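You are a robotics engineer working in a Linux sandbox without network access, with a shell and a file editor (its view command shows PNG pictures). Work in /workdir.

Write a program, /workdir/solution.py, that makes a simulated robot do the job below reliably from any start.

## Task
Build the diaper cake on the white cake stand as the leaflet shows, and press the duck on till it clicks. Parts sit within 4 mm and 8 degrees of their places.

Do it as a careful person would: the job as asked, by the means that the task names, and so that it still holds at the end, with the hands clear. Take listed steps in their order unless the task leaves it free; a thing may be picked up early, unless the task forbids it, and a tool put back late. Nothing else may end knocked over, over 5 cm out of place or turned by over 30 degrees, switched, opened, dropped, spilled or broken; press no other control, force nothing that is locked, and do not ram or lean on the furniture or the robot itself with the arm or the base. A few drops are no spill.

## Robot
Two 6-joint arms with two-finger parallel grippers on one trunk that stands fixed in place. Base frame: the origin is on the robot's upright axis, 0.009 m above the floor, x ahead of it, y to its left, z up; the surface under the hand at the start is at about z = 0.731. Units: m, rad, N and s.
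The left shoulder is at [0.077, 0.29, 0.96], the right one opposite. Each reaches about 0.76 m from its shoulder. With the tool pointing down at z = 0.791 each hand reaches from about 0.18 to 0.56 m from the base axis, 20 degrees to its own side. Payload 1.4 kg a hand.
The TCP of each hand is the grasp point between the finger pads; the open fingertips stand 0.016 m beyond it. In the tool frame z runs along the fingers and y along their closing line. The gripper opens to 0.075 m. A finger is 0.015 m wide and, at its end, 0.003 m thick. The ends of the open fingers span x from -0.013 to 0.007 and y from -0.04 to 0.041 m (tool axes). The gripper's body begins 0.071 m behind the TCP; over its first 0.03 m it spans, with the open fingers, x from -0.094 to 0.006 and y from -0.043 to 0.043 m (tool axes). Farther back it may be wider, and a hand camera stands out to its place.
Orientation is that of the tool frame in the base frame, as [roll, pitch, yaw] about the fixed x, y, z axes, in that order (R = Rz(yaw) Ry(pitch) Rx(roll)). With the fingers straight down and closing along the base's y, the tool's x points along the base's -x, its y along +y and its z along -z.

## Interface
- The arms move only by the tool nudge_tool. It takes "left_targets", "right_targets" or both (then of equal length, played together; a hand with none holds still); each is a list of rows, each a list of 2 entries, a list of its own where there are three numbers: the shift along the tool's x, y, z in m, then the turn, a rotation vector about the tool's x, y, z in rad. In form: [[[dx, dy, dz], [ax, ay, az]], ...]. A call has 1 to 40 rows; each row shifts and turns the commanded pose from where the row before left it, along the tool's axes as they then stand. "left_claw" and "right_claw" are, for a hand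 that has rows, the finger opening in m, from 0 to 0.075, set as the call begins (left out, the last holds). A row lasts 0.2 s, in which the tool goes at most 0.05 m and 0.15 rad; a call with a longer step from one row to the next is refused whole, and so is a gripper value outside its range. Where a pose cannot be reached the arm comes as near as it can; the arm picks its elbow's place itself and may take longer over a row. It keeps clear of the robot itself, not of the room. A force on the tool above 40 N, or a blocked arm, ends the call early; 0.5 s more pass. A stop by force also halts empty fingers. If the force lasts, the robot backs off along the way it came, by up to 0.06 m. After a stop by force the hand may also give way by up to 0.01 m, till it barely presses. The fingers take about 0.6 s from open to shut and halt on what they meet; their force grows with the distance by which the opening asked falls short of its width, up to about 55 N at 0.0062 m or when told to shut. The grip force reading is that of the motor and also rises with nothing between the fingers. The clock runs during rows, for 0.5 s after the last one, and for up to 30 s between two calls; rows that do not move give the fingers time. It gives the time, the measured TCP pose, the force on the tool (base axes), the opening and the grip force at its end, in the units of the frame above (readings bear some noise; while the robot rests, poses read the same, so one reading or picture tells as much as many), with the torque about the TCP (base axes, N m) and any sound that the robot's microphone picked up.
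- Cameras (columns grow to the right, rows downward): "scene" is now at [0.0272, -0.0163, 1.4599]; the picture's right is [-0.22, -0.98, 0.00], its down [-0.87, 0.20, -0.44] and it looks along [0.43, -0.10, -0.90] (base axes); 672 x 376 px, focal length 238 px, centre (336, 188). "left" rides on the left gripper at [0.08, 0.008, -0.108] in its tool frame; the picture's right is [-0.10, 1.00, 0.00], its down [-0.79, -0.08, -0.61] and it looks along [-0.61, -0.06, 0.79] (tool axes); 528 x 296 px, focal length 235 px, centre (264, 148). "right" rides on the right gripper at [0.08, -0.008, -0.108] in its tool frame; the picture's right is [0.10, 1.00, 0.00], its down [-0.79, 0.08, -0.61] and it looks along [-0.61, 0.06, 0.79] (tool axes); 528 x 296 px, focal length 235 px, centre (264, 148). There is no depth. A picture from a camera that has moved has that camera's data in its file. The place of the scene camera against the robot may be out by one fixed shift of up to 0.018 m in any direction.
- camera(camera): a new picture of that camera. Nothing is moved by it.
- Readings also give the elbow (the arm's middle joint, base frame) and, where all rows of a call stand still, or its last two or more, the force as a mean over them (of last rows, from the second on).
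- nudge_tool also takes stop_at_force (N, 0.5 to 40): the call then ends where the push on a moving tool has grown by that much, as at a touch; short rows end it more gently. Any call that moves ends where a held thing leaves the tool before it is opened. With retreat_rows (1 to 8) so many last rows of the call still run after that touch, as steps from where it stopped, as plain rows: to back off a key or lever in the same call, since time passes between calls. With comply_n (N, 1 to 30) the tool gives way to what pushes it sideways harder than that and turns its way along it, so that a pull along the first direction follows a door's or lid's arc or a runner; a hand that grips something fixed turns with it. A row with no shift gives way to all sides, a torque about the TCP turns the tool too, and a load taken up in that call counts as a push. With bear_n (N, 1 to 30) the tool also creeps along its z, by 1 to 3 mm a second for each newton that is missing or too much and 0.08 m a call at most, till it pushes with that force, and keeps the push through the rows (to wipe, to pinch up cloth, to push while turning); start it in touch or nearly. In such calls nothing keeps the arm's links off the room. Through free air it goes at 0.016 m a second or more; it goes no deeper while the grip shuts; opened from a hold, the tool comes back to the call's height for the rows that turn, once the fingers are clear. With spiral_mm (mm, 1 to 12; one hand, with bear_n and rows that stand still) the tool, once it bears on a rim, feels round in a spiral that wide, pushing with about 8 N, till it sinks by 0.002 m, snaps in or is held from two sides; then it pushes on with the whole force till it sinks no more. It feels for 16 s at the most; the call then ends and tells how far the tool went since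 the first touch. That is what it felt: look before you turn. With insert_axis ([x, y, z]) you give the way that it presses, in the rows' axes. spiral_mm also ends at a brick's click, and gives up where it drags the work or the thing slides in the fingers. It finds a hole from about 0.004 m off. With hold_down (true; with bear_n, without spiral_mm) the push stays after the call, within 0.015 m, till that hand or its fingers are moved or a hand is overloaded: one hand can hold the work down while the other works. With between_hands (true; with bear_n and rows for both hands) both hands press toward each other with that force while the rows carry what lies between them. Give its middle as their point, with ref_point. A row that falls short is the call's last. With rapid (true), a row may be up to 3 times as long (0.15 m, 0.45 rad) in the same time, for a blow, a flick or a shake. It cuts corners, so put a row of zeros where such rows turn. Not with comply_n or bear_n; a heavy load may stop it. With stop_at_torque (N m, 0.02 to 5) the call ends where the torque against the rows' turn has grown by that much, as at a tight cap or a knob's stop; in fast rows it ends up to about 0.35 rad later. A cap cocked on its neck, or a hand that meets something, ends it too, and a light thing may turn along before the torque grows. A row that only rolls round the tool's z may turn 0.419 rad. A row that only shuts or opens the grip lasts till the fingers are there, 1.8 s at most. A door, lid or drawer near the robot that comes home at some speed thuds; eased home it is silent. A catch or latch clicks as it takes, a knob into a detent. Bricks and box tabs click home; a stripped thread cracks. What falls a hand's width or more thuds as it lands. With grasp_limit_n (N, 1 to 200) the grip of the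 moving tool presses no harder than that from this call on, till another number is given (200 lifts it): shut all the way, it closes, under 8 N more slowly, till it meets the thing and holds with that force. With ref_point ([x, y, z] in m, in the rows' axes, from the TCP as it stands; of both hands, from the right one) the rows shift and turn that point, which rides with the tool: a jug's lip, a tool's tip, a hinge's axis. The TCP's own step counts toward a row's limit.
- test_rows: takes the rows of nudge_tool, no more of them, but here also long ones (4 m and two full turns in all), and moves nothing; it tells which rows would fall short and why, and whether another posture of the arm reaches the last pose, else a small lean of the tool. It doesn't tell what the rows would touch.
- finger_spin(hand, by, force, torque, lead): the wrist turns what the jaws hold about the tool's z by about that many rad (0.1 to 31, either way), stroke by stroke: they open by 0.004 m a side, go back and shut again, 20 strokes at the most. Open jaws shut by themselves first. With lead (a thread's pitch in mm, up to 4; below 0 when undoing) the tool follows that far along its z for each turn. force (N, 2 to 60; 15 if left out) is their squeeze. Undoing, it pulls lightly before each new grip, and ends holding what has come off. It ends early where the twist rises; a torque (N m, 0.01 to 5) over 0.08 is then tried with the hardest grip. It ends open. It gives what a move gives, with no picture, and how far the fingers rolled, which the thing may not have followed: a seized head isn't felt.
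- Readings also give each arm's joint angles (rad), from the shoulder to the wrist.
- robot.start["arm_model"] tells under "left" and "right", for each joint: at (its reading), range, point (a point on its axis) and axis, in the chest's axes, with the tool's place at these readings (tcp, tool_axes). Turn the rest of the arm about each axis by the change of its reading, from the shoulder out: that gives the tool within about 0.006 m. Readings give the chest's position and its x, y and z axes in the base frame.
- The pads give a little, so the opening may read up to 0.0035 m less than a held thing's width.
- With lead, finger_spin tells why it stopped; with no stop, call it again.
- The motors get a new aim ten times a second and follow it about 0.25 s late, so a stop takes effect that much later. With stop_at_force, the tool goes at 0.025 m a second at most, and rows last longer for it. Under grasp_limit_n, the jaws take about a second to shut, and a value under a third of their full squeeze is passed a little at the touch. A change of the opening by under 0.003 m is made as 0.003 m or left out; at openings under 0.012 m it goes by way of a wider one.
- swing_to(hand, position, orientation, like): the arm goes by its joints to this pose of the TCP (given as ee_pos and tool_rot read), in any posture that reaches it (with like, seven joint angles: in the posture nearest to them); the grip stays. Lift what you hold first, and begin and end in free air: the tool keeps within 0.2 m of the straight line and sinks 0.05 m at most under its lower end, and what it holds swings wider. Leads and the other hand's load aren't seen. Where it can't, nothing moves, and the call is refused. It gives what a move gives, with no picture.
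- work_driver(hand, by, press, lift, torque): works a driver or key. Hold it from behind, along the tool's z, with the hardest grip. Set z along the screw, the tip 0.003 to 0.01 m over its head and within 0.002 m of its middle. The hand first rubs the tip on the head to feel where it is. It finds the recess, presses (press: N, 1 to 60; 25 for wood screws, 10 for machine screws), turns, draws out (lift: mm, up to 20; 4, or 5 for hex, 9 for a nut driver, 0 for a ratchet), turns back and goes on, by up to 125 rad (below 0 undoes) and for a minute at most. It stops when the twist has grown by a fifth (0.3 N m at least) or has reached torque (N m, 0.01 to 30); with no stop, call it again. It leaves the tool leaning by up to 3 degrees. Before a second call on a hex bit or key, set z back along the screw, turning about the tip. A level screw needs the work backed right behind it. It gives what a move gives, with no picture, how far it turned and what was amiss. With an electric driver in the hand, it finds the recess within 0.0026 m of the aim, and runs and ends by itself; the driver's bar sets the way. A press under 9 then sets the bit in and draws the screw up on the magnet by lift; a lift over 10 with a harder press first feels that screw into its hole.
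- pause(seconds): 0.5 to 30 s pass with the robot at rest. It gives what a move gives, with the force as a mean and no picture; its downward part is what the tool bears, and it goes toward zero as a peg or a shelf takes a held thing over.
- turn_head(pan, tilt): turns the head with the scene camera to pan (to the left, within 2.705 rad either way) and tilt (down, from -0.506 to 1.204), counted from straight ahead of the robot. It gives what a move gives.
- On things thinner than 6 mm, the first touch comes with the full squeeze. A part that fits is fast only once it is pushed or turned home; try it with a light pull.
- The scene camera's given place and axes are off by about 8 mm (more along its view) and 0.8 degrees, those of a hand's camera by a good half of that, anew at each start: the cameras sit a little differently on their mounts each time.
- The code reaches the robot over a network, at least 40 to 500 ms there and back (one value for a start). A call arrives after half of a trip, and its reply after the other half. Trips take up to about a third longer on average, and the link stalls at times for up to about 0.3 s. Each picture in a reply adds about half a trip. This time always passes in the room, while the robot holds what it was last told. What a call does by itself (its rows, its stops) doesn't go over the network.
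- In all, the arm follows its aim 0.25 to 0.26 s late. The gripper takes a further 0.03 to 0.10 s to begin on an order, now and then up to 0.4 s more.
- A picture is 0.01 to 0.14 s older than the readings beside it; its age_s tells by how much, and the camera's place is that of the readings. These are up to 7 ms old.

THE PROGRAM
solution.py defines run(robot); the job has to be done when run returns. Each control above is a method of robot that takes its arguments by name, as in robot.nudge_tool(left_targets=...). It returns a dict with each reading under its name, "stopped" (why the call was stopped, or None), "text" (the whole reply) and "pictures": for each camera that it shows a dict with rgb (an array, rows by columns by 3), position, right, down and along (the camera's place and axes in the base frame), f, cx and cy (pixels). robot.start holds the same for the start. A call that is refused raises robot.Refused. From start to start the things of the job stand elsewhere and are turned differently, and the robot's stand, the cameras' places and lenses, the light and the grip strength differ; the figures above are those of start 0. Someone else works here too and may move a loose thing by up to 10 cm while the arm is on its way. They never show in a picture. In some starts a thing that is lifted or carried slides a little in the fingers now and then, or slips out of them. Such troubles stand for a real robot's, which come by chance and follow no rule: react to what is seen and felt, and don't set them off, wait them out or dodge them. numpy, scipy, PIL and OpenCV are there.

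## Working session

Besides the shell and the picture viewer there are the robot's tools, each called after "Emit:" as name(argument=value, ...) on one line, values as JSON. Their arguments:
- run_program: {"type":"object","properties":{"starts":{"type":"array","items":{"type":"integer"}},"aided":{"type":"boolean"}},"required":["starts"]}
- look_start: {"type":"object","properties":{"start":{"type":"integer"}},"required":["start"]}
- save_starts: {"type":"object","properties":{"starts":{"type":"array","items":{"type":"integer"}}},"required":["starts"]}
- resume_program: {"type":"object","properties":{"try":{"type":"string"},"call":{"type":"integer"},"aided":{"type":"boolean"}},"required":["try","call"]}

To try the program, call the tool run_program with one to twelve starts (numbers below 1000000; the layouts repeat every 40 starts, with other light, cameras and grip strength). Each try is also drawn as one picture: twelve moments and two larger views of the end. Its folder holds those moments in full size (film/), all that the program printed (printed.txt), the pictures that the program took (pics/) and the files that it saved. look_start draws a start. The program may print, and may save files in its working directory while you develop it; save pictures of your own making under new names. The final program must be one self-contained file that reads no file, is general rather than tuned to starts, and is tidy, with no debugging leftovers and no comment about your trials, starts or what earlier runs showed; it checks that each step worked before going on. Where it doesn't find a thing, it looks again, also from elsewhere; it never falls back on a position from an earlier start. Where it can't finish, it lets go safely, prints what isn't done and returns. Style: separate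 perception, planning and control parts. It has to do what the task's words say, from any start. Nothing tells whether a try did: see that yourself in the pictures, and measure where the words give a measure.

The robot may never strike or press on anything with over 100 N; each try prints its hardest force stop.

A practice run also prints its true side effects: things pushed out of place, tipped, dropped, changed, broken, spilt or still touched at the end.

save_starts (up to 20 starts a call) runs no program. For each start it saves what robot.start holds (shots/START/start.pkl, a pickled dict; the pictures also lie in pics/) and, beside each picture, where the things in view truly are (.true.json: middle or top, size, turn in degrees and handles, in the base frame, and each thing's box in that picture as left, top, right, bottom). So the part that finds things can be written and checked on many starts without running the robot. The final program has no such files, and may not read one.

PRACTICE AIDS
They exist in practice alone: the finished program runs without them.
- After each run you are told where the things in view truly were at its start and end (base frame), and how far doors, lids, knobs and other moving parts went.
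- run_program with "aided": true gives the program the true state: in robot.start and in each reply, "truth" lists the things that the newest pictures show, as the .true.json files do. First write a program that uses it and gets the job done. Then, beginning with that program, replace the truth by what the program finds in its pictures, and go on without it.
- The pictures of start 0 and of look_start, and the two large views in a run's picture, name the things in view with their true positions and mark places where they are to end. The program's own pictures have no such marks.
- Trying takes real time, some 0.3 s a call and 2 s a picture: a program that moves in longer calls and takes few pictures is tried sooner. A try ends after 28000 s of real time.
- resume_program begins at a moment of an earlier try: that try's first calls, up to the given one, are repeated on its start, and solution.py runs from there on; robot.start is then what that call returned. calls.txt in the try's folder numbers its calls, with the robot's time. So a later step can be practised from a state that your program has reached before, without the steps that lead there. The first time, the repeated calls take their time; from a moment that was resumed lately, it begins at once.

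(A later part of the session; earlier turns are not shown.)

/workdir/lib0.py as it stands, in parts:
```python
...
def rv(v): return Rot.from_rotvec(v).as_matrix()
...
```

View /workdir/v/a.png

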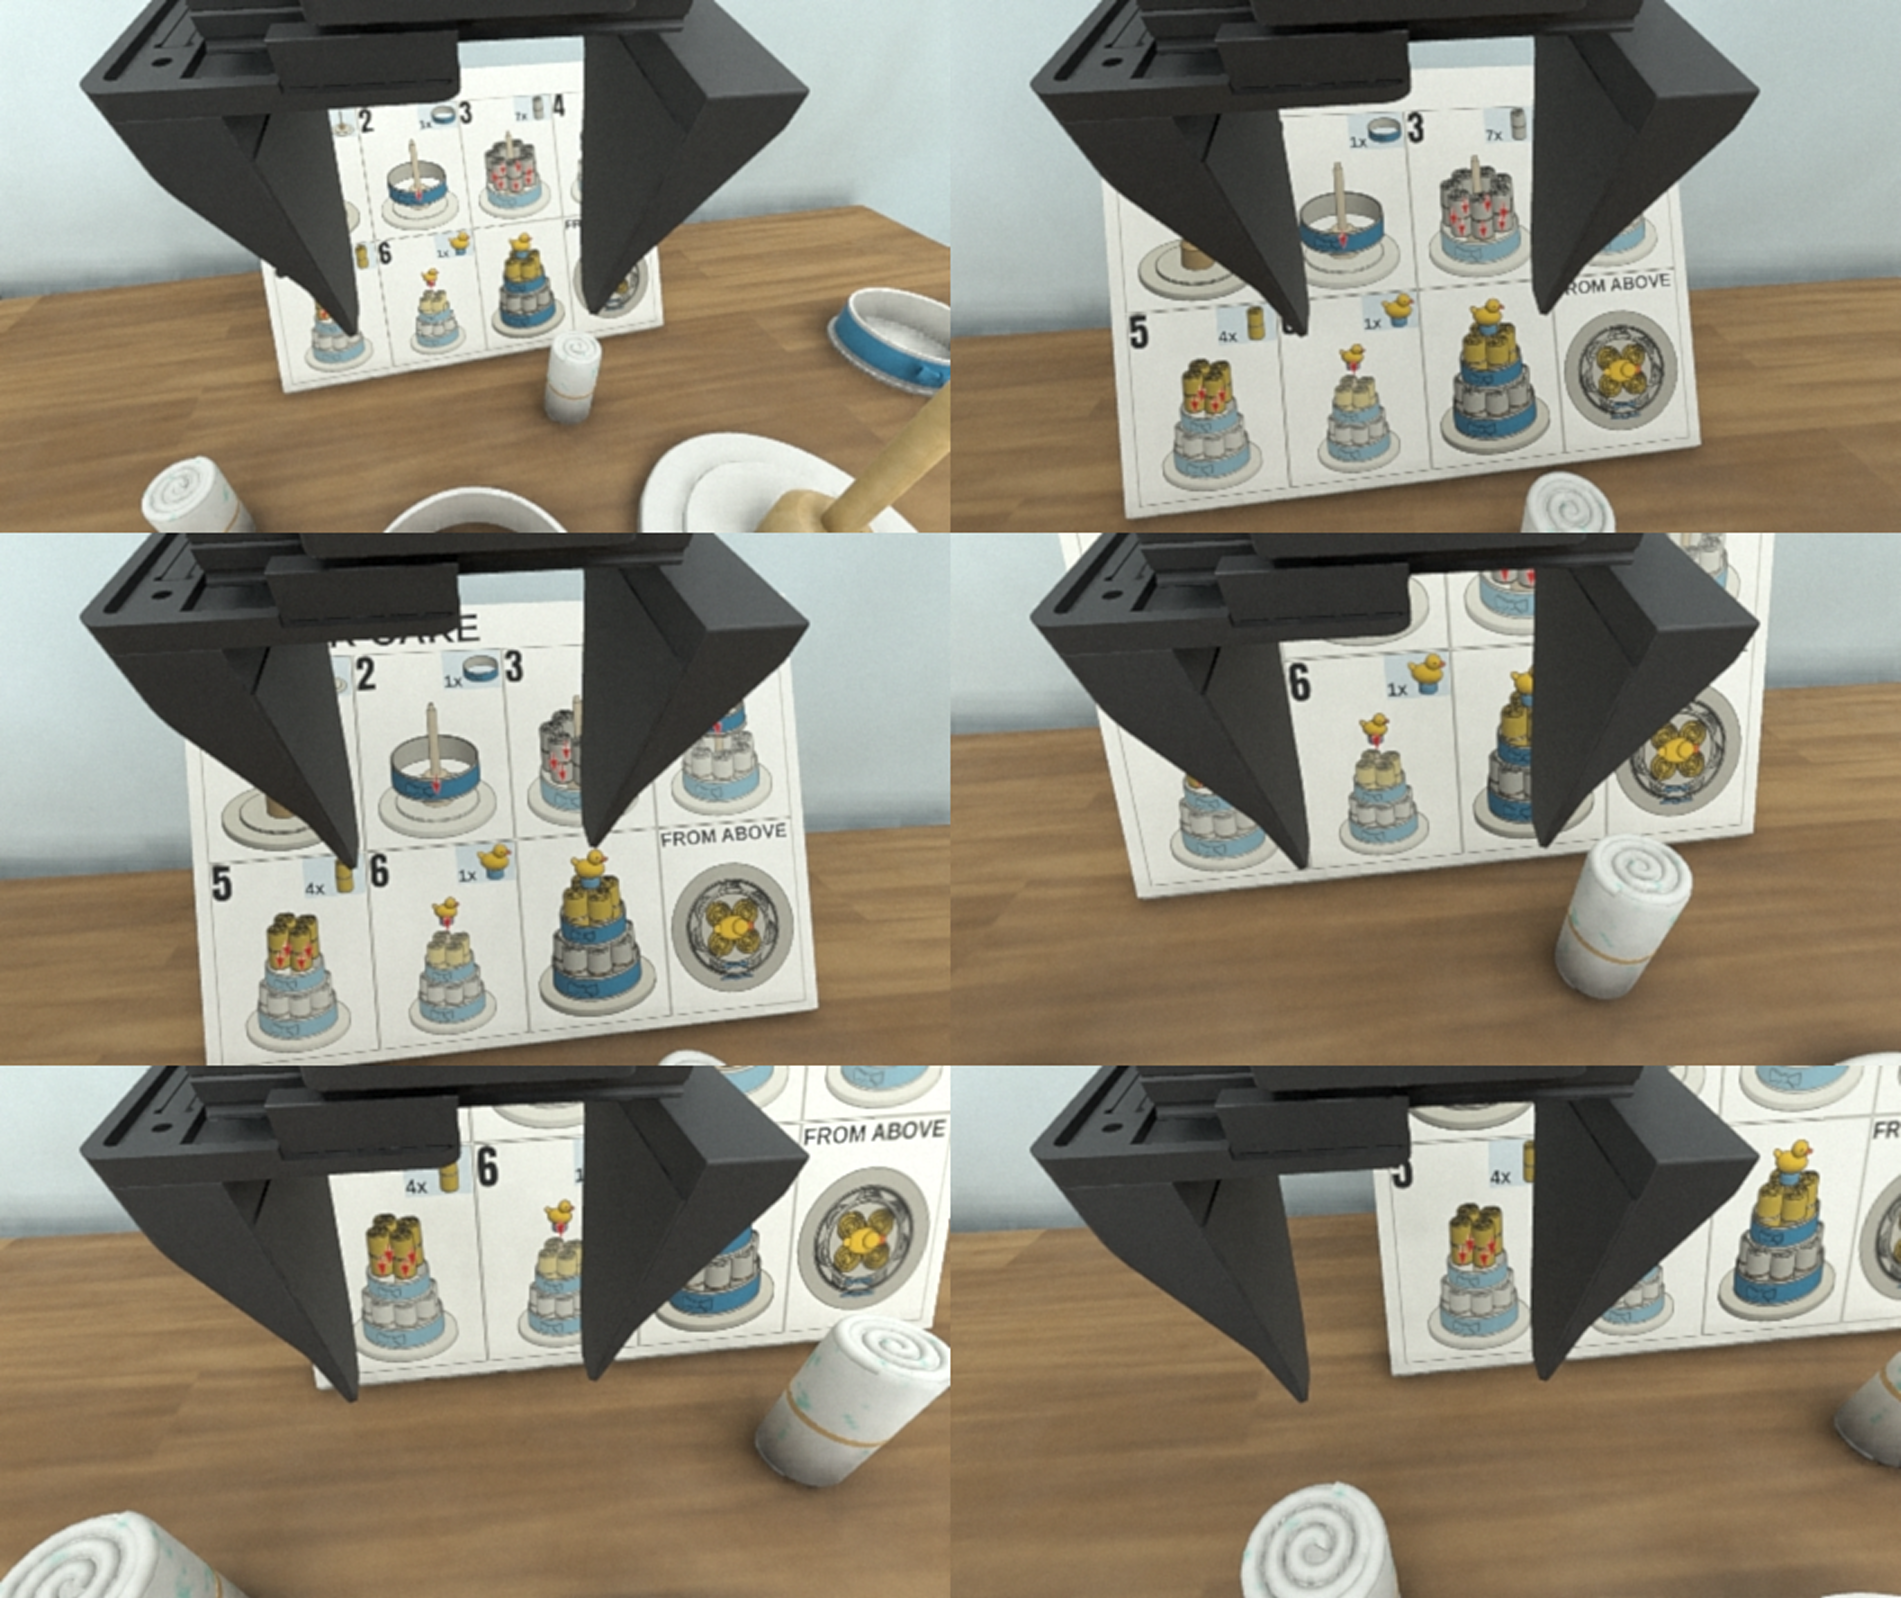

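View /workdir/v/b.png

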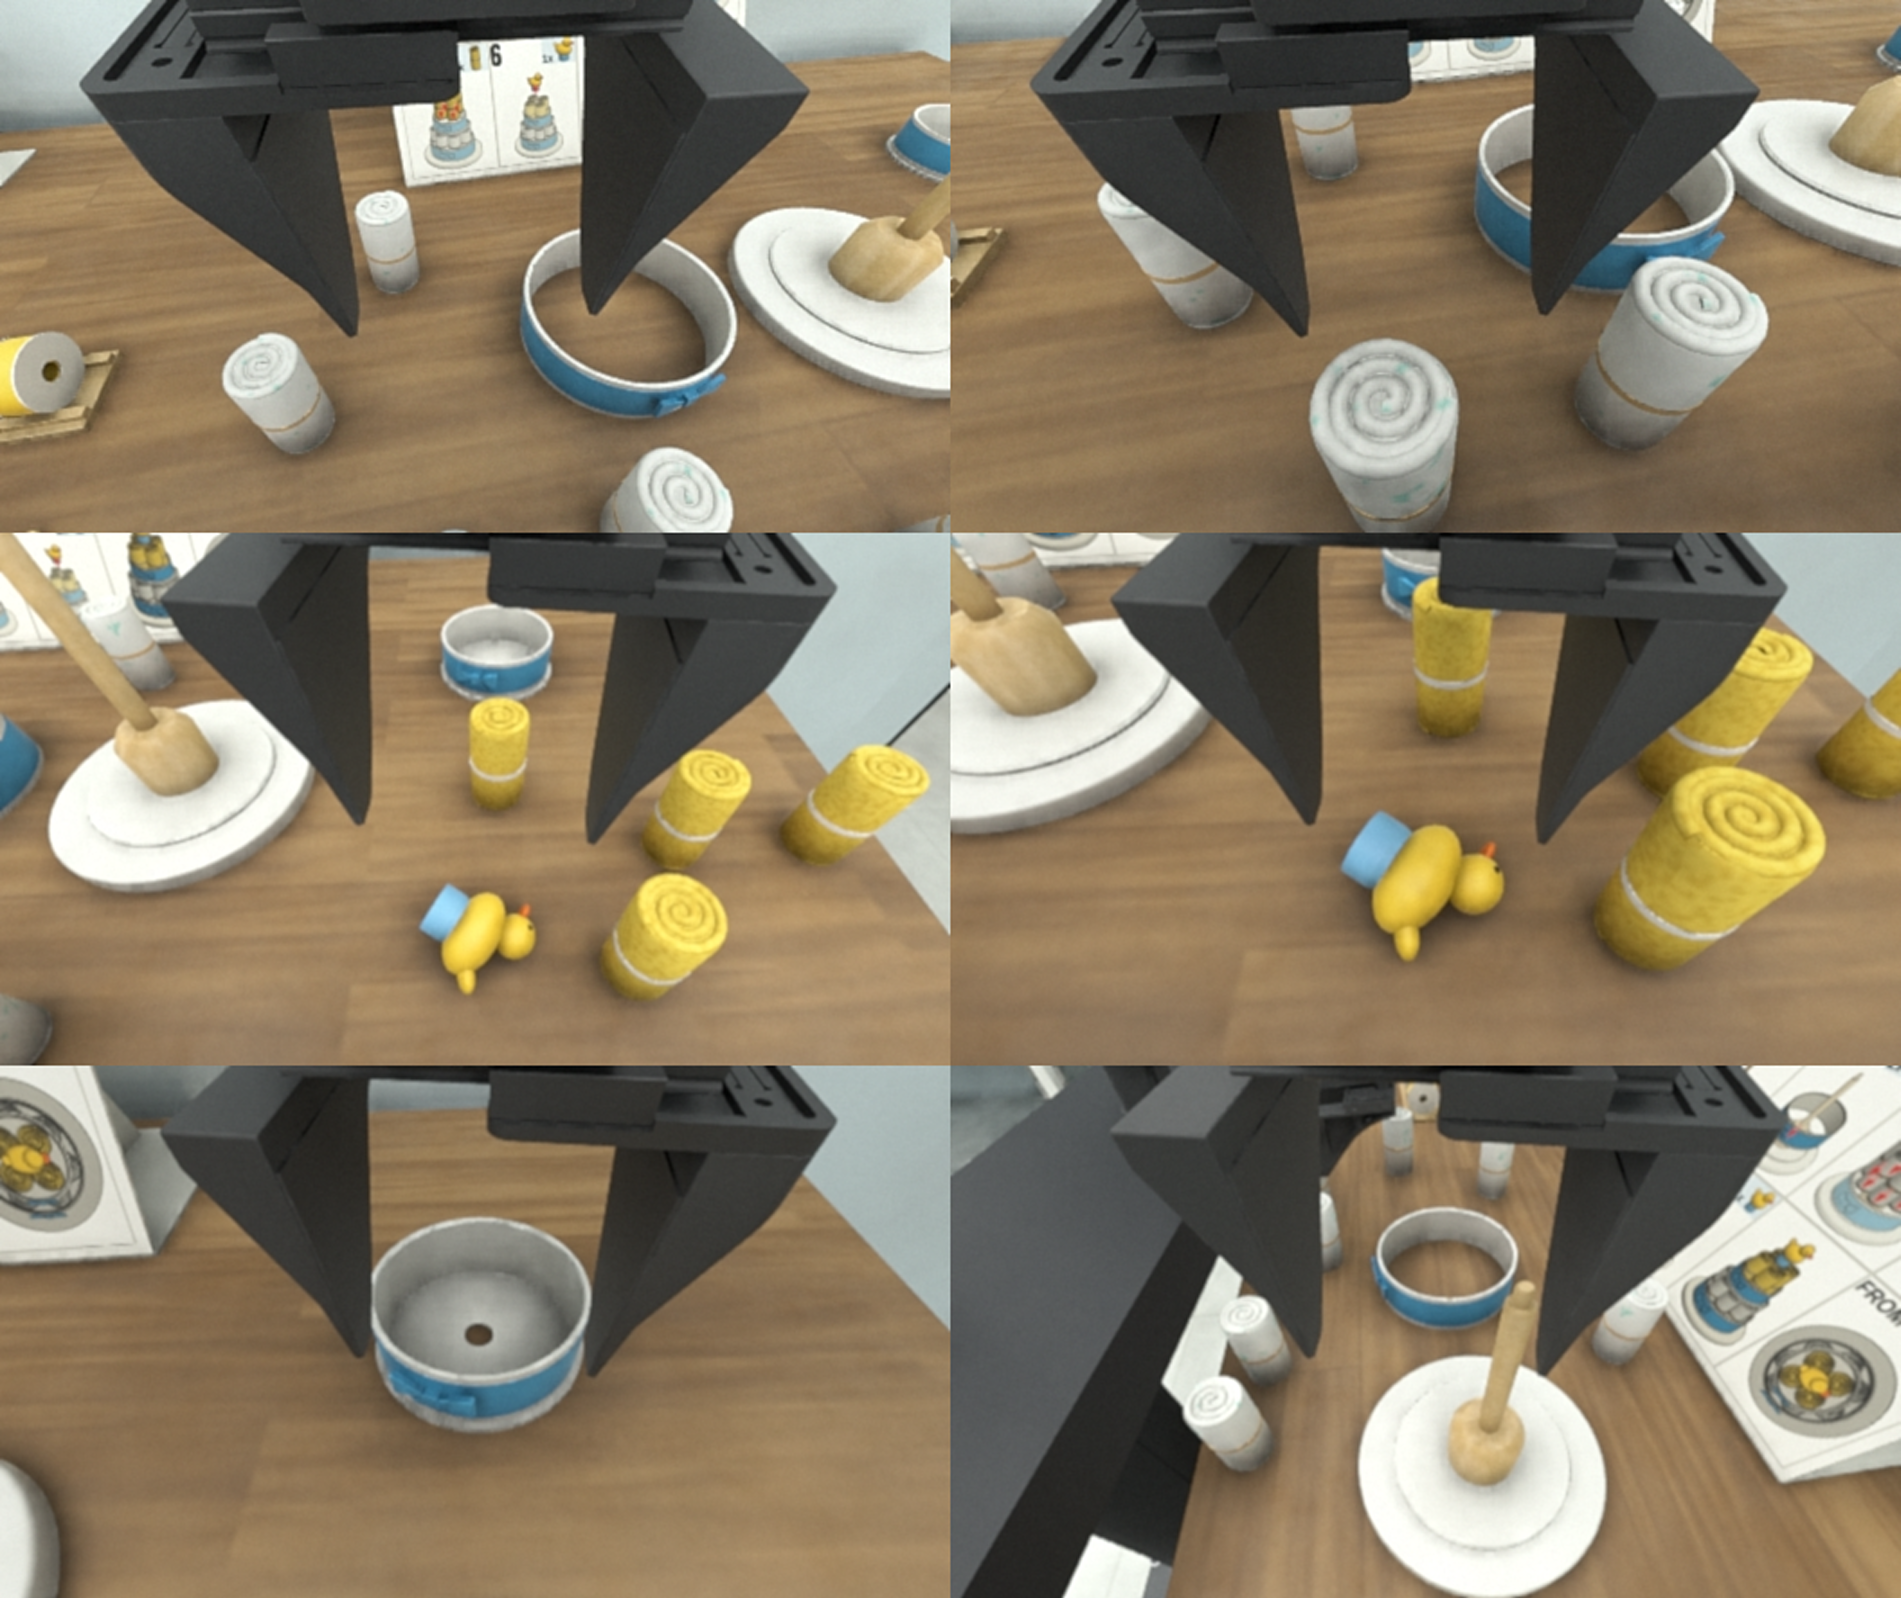

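```bash
cd /workdir; cat > k0.py <<'E'
from lib0 import *
for s in (0,5):
  d=pickle.load(open(f'shots/{s}/start.pkl','rb'))
  for h in ('left','right'):
    m=d['arm_model'][h]; q0=np.array([0,0,0,0,0,np.pi/2,0])
    R=np.eye(3);t=np.zeros(3)
    print(s,h)
    for i in range(7):
        if i==2: continue
        a=np.array(m['axis'][i]);a/=np.linalg.norm(a);p=np.array(m['point'][i])
        print(i,R@p+t,R@a)
        Q=rv(a*(q0[i]-m['at'][i])); t=t+R@(p-Q@p);R=R@Q
    print(R@m['tcp']+t,(R@np.array(m['tool_axes']).T).round(3).tolist())
E
python3 k0.py | head -16
cat > tab2.py <<'E'
import json,pickle,numpy as np
def things(s):
    T={}
    for c in ['scene','left','right']:
        for t in json.load(open(f'shots/{s}/pics/000_{c}.true.json'))['things']:
            T[(t['name'],tuple(t['centre']))]=t
    return list(T.values())
if __name__=='__main__':
  B=np.array([[.06,.3],[.06,-.3]])
  for s in range(40):
    T=things(s);o=f'{s:2d}'
    for n in ['cake stand','ribbon band','cake tier','duck topper']:
        t=[t for t in T if t['name']==n]
        if not t: o+=' | -';continue
        t=t[0];r=np.linalg.norm(B-t['centre'][:2],axis=1)
        o+=f" | {r[0]:.2f} {r[1]:.2f} {t['yaw']:4.0f}" if n=='cake stand' else f" | {'LR'[r.argmin()]} {r.min():.2f} {t['yaw']:4.0f}"
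    rr=[np.linalg.norm(B-t['centre'][:2],axis=1).min() for t in T if 'roll' in t['name']]
    o+=f' | {min(rr):.2f} {max(rr):.2f} n{len(rr)}'+str([t['yaw'] for t in T if 'diaper cake leaflet' in t['name']])+str(set(t['tilt'] for t in T if 'spool' not in t['name']))
    print(o)
E
python3 tab2.py
python3 -c "
import cv2,mont
P='runs/004_start0/pics/'
a=cv2.imread(P+'018_left.png')[::-1,::-1][25:150,420:528]
b=cv2.imread(P+'006_left.png')[::-1,::-1][160:285,285:455]
c=cv2.imread(P+'043_right.png')[::-1,::-1][110:235,250:350]
import numpy as np
cv2.imwrite('v/a.png',cv2.resize(np.hstack([a,b,c]),None,fx=5,fy=5,interpolation=cv2.INTER_CUBIC))"
```

```text
0 left
0 [ 0.06    0.3    -0.0409] [ 0.  0. -1.]
1 [0.0799 0.3    0.    ] [0. 1. 0.]
3 [0.0799 0.3    0.2641] [ 0.  1. -0.]
4 [0.0199 0.2999 0.5091] [ 0.  1. -0.]
5 [-0.0196  0.3     0.5831] [-1.      0.0001 -0.0001]
6 [0.0199 0.3    0.6184] [ 0.0001 -0.0001 -1.    ]
[0.0639 0.3001 0.7494] [[1.0, 0.0, -0.0], [-0.0, 1.0, 0.0], [0.0, -0.0, 1.0]]
0 right
0 [ 0.06   -0.3    -0.0409] [0. 0. 1.]
1 [ 0.08 -0.3  -0.  ] [-0.  1.  0.]
3 [ 0.08  -0.3    0.264] [-0.  1.  0.]
4 [ 0.0199 -0.3     0.509 ] [-0.  1. -0.]
5 [-0.0196 -0.3     0.5831] [1. 0. 0.]
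6 [ 0.0199 -0.3     0.6183] [0.     0.0001 1.    ]
[ 0.064  -0.3     0.7493] [[1.0, -0.0, 0.0], [0.0, 1.0, 0.0], [-0.0, -0.0, 1.0]]
 0 | 0.51 0.42  -81 | L 0.36  -72 | R 0.54 -108 | R 0.24  -27 | 0.16 0.56 n11[-82.0]{0, 107}
 1 | 0.59 0.58  -72 | L 0.54  -90 | R 0.59  -20 | R 0.33   59 | 0.31 0.50 n11[]{0, 107}
 2 | 0.64 0.51  -98 | L 0.63  -37 | R 0.45 -120 | R 0.31   90 | 0.26 0.71 n11[]{0, 107}
 3 | 0.56 0.46  -77 | L 0.46   94 | R 0.54  -88 | R 0.52   60 | 0.17 0.65 n11[]{0, 107}
 4 | 0.72 0.54   97 | L 0.58  134 | R 0.56    2 | R 0.61 -172 | 0.30 0.57 n11[]{0, 107}
 5 | 0.50 0.59  -84 | L 0.52    5 | R 0.62  159 | R 0.46  -62 | 0.29 0.66 n11[]{0, 107}
 6 | 0.61 0.41  -96 | L 0.54  -98 | R 0.55  175 | R 0.24   17 | 0.19 0.61 n11[]{0, 107}
 7 | 0.51 0.58 -177 | L 0.47  -97 | R 0.66  145 | R 0.42 -148 | 0.23 0.46 n11[-87.0]{0, 107}
 8 | 0.62 0.52  -94 | L 0.59   -8 | R 0.55 -141 | R 0.47   54 | 0.21 0.64 n11[]{0, 107}
 9 | 0.64 0.47  -12 | L 0.64  -88 | R 0.53   -9 | R 0.38 -148 | 0.28 0.62 n11[]{0, 107}
10 | 0.69 0.55  -18 | L 0.63 -103 | R 0.59 -112 | R 0.50   84 | 0.26 0.65 n11[]{0, 107}
11 | 0.63 0.57   92 | L 0.55  -90 | R 0.62  -32 | R 0.53   54 | 0.32 0.47 n10[]{0, 107}
12 | 0.56 0.42 -103 | L 0.52 -119 | R 0.46  -82 | R 0.41   16 | 0.19 0.64 n11[]{0, 107}
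13 | 0.57 0.40 -100 | L 0.55  142 | R 0.57 -162 | R 0.39 -123 | 0.26 0.60 n11[]{0, 107}
14 | 0.44 0.61  -77 | L 0.48  -72 | L 0.70  -46 | R 0.42   93 | 0.24 0.61 n11[]{0, 107}
15 | 0.57 0.46 -171 | L 0.50  -84 | R 0.42 -166 | R 0.56  116 | 0.27 0.67 n11[]{0, 107}
16 | 0.52 0.59  -58 | L 0.39 -153 | R 0.68   63 | R 0.65    0 | 0.16 0.56 n11[]{0, 107}
17 | 0.40 0.54  -78 | L 0.38  -72 | R 0.51   39 | R 0.47  -90 | 0.18 0.48 n11[-70.0]{0, 107}
18 | 0.56 0.47  -88 | L 0.50 -110 | R 0.68  105 | R 0.53  170 | 0.26 0.51 n11[]{0, 107}
19 | 0.70 0.46  -84 | R 0.65  -96 | R 0.67 -179 | R 0.50  124 | 0.26 0.59 n11[]{0, 107}
20 | 0.58 0.51 -102 | L 0.56 -103 | R 0.57  180 | R 0.42   91 | 0.24 0.59 n10[]{0, 107}
21 | 0.64 0.56  -74 | L 0.54    9 | R 0.71   59 | R 0.74  155 | 0.32 0.54 n11[]{0, 107}
22 | 0.60 0.63  168 | L 0.59   22 | R 0.56  104 | R 0.66  158 | 0.32 0.57 n11[]{0, 107}
23 | 0.57 0.52  174 | L 0.49  -91 | R 0.45  -88 | R 0.39   15 | 0.22 0.51 n11[]{0, 107}
24 | 0.52 0.65  -83 | L 0.55  -95 | R 0.73  177 | R 0.55   52 | 0.28 0.59 n11[]{0, 107}
25 | 0.54 0.67   80 | L 0.46  -79 | R 0.69  -86 | R 0.42   45 | 0.22 0.53 n11[]{0, 107}
26 | 0.53 0.55 -171 | L 0.46  -79 | R 0.58    4 | R 0.40   93 | 0.21 0.48 n11[]{0, 107}
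27 | 0.60 0.60  -83 | L 0.55 -169 | R 0.65  142 | R 0.46 -138 | 0.33 0.50 n10[]{0, 107}
28 | 0.61 0.59  116 | L 0.54  -72 | R 0.68  -19 | R 0.50  -70 | 0.30 0.44 n10[]{0, 107}
29 | 0.57 0.35 -105 | L 0.49  -99 | R 0.49 -135 | R 0.36  100 | 0.15 0.48 n11[]{0, 107}
30 | 0.67 0.53  -87 | L 0.55  -97 | R 0.32  -17 | R 0.61 -130 | 0.30 0.55 n11[]{0, 107}
31 | 0.58 0.55   95 | L 0.50  -90 | R 0.55  -78 | R 0.40    0 | 0.27 0.50 n11[]{0, 107}
32 | 0.49 0.47  -96 | L 0.46  -98 | R 0.56    5 | R 0.37  150 | 0.24 0.62 n10[]{0, 107}
33 | 0.50 0.46  -94 | L 0.47  -73 | R 0.56    0 | R 0.36   62 | 0.19 0.52 n11[]{0, 107}
34 | 0.63 0.45   86 | L 0.52   78 | R 0.53  154 | - | 0.19 0.43 n11[]{0}
35 | 0.56 0.49  -93 | L 0.48  -93 | R 0.37 -176 | R 0.61 -149 | 0.29 0.55 n11[]{0, 107}
36 | 0.64 0.43 -102 | L 0.59   76 | R 0.60   96 | R 0.34   82 | 0.28 0.58 n11[]{0, 107}
37 | 0.60 0.57  -11 | L 0.59 -102 | R 0.68   73 | R 0.29  -31 | 0.29 0.63 n11[]{0, 107}
38 | 0.49 0.50  -89 | L 0.47 -177 | R 0.55  119 | R 0.34 -180 | 0.23 0.46 n11[]{0, 107}
39 | 0.57 0.55 -109 | L 0.59  -77 | R 0.55  170 | R 0.42   -5 | 0.22 0.48 n11[]{0, 107}
```

View /workdir/v/a.png

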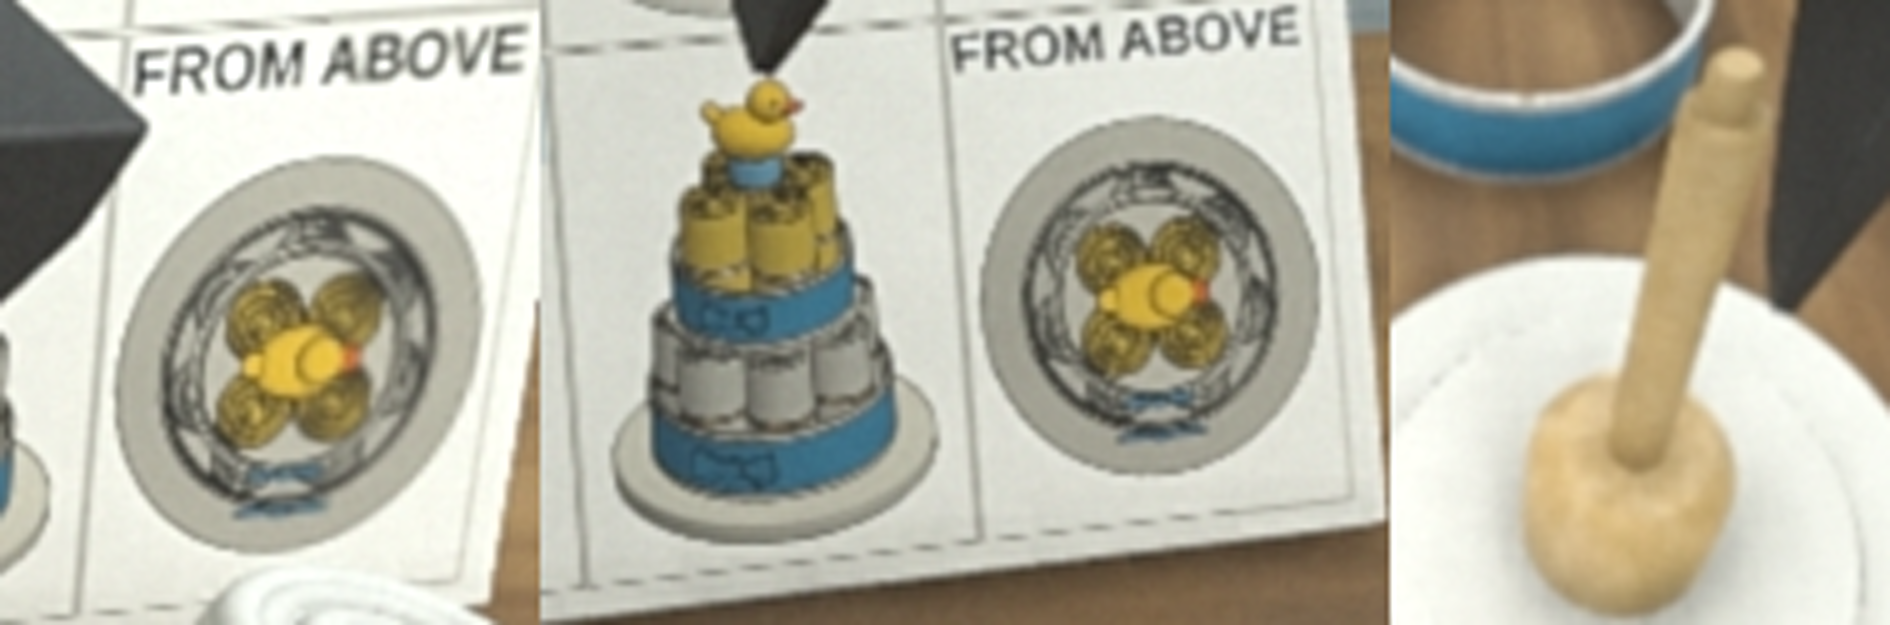

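```bash
cd /workdir; cat > lib1.py <<'E'
import numpy as np, cv2, json, pickle, time
from scipy.spatial.transform import Rotation as Rot
np.set_printoptions(precision=4,suppress=True,linewidth=160)
def rpy(v): return Rot.from_euler('xyz',v).as_matrix()
def rv(v): return Rot.from_rotvec(v).as_matrix()
def logR(R): return Rot.from_matrix(R).as_rotvec()
DOWN=np.diag([-1.,1,-1])
def ori(yaw=0,pitch=0): return rv([0,0,yaw])@rv([0,-pitch,0])@DOWN
BASE={'left':np.array([.06,.3,.96]),'right':np.array([.06,-.3,.96])}
LINK=np.array([[.02,0,0],[0,0,.264],[-.06,0,.245],[0,0,.074],[0,0,0],[.044,0,.1663]])
AX=np.eye(3)[[2,1,1,1,0,2]]
LO=np.array([-2.5,-1.53,.3,-1.53,-1.53,-2.05]);HI=np.array([2.5,2.05,3.05,1.53,1.53,2.05])
def fk(h,q,full=False):
    p=BASE[h].copy();R=np.eye(3);P=[];A=[]
    for i in range(6):
        P.append(p);A.append(R@AX[i]);R=R@rv(AX[i]*q[i]);p=p+R@LINK[i]
    return (p,R,np.array(P),np.array(A)) if full else (p,R)
def ik(h,p,R):
    w=p-R@LINK[5]-BASE[h];q0=np.arctan2(w[1],w[0]);M=rv([0,0,-q0])@R
    q4=np.arcsin(-M[1,2]);s=np.arctan2(M[0,2],M[2,2])%(2*np.pi);q5=np.arctan2(M[1,0],M[1,1])
    r=np.hypot(w[0],w[1])-.02-.074*np.sin(s);z=w[2]-.074*np.cos(s)
    a,b=.264,np.hypot(.06,.245);c=(r*r+z*z-a*a-b*b)/(2*a*b)
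    if abs(c)>1:return None
    e=np.arccos(c);q1=np.arctan2(r,z)-np.arctan2(b*np.sin(e),a+b*c);q2=e+np.arctan2(.06,.245)
    q=np.array([q0,q1,q2,s-q1-q2,q4,q5])
    return q if np.all(q>LO)&np.all(q<HI) else None
def canon(h,j):
    s=-1 if h=='left' else 1
    return np.array([s*j[0],j[1],j[3],j[4],s*(j[5]-np.pi/2),s*j[6]])
LOG=[]
class Arm:
    def __init__(s,robot,h):
        s.r=robot;s.h=h;s.last=robot.start
        s.p,s.R=s.meas();s.q=canon(h,s.last[h+'_joint angles'])
    def meas(s): return np.array(s.last[s.h+'_ee_pos']),rpy(s.last[s.h+'_tool_rot'])
    def send(s,poses,claw=None,hold=0,**kw):
        rows=[]
        for p,R in poses:
            rows.append([(s.R.T@(p-s.p)).tolist(),logR(s.R.T@R).tolist()]);s.p,s.R=p,R
        rows+=[[[0,0,0],[0,0,0]]]*hold
        a={s.h+'_targets':rows}
        if claw is not None:a[s.h+'_claw']=claw
        L=s.last=s.r.nudge_tool(**a,**kw)
        pm,Rm=s.meas();q=ik(s.h,s.p,s.R)
        if q is not None:s.q=q
        LOG.append(dict(k='move',h=s.h,p=s.p,R=s.R,q=s.q,r={k:v for k,v in L.items() if k!='pictures'}))
        print(s.h[0],L['time'],s.p.round(3),'err',((pm-s.p)*1e3).round(1),'dq',((canon(s.h,L[s.h+'_joint angles'])-s.q)*1e3).round(),'F',L[s.h+'_contact_force'],L[s.h+'_finger_gap'],L[s.h+'_grip_force'],L['stopped'])
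        if L['stopped'] or np.linalg.norm(pm-s.p)>.03: print(L['text'][-400:]);s.p,s.R=pm,Rm
        return L
    def go(s,p,R=None,step=0.04,**kw):
        p=np.array(p,float);R=s.R if R is None else R
        w=logR(s.R.T@R);d=p-s.p
        n=int(max(1,np.ceil(np.linalg.norm(d)/step),np.ceil(np.linalg.norm(w)/0.14)))
        return s.send([(s.p+d*i/n,s.R@rv(w*i/n)) for i in range(1,n+1)],**kw)
    def goq(s,q,**kw):
        n=1
        while True:
            P=[(s.p,s.R)]+[fk(s.h,s.q+(q-s.q)*i/n) for i in range(1,n+1)]
            if all(np.linalg.norm(a[0]-b[0])<.045 and np.linalg.norm(logR(a[1].T@b[1]))<.14 for a,b in zip(P,P[1:])):break
            n+=1
        return s.send(P[1:],**kw)
    def pic(s,c=None):
        c=c or s.h;r=s.r.camera(camera=c);LOG.append(dict(k='pic',h=c,pic=r['pictures'][c],truth=r.get('truth'),r={k:v for k,v in s.last.items() if k!='pictures'}));return r
def save(robot): pickle.dump((robot.start,LOG),open('log.pkl','wb'))
E
cat lib1.py > solution.py; cat >> solution.py <<'E'
def run(robot):
    L=Arm(robot,'left');R=Arm(robot,'right');rng=np.random.default_rng(0)
    st=[t for t in robot.start['truth'] if t['name']=='cake stand'][0];S=np.array(st['centre']);S[2]=st['foot_top_z'][0]
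    park=lambda a:np.array([.7 if a.h=='left' else -.7,-.2,1.6,1.2,0,0])
    L.goq(park(L));R.goq(park(R));L.pic('scene')
    for a in (L,R):
        for g in (0,.04,.075): a.send([],claw=g,hold=4);a.pic()
        k=0
        while k<22:
            b=S-BASE[a.h];yaw=np.arctan2(b[1],b[0])+rng.uniform(-1.2,1.2);Rt=ori(yaw,rng.uniform(-.3,.7))
            z=S[2]+rng.uniform(.245,.30)
            d=rng.uniform(0,.25);p=np.array([S[0]-d*np.cos(yaw),S[1]-d*np.sin(yaw),z])+np.r_[rng.normal(0,.05,2),0]
            q=ik(a.h,p,Rt)
            if q is None or q[2]<.6 or q[3]>1.45:continue
            v=Rt.T@(S-p)-[.08,0,-.108];dep=v@[-.61,0,.79]
            if not(-.5<v@[-.79,0,-.61]/dep<-.05 and abs(v[1])/dep<.7):continue
            if min(fk(a.h,a.q+(q-a.q)*t)[0][2] for t in np.linspace(0,1,10))<S[2]+.24:continue
            a.goq(q,hold=1);a.pic();k+=1
        q=np.array([0,.2,1.5,1.1,.1,.2]);a.goq(q)
        for sg in (1,-1,1):
            for i in range(7):
                q=q+sg*.005;a.goq(q)
        for i in range(2): a.send([],hold=5)
        a.goq(park(a))
    save(robot)
E
python3 -c "
from lib1 import *
d=pickle.load(open('shots/3/start.pkl','rb'))
for h in BASE:
    q=canon(h,d[h+'_joint angles']);p,R=fk(h,q);print(p-d[h+'_ee_pos'],logR(R.T@rpy(d[h+'_tool_rot'])),ik(h,p,R)-q)
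print(fk('left',[.7,-.2,1.6,1.2,0,0]),fk('left',[0,.2,1.5,1.1,.1,.2])[0])
"
```

```text
[0.0001 0.0003 0.0003] [-0.0011  0.0011  0.0007] [ 0. -0.  0. -0. -0. -0.]
[0.0002 0.0001 0.0001] [-0.0012  0.0008 -0.0004] [0. 0. 0. 0. 0. 0.]
(array([0.2779, 0.4836, 1.0909]), array([[-0.6554, -0.6442,  0.3943],
       [-0.552 ,  0.7648,  0.3321],
       [-0.5155,  0.    , -0.8569]])) [0.423  0.2921 1.0058]
```

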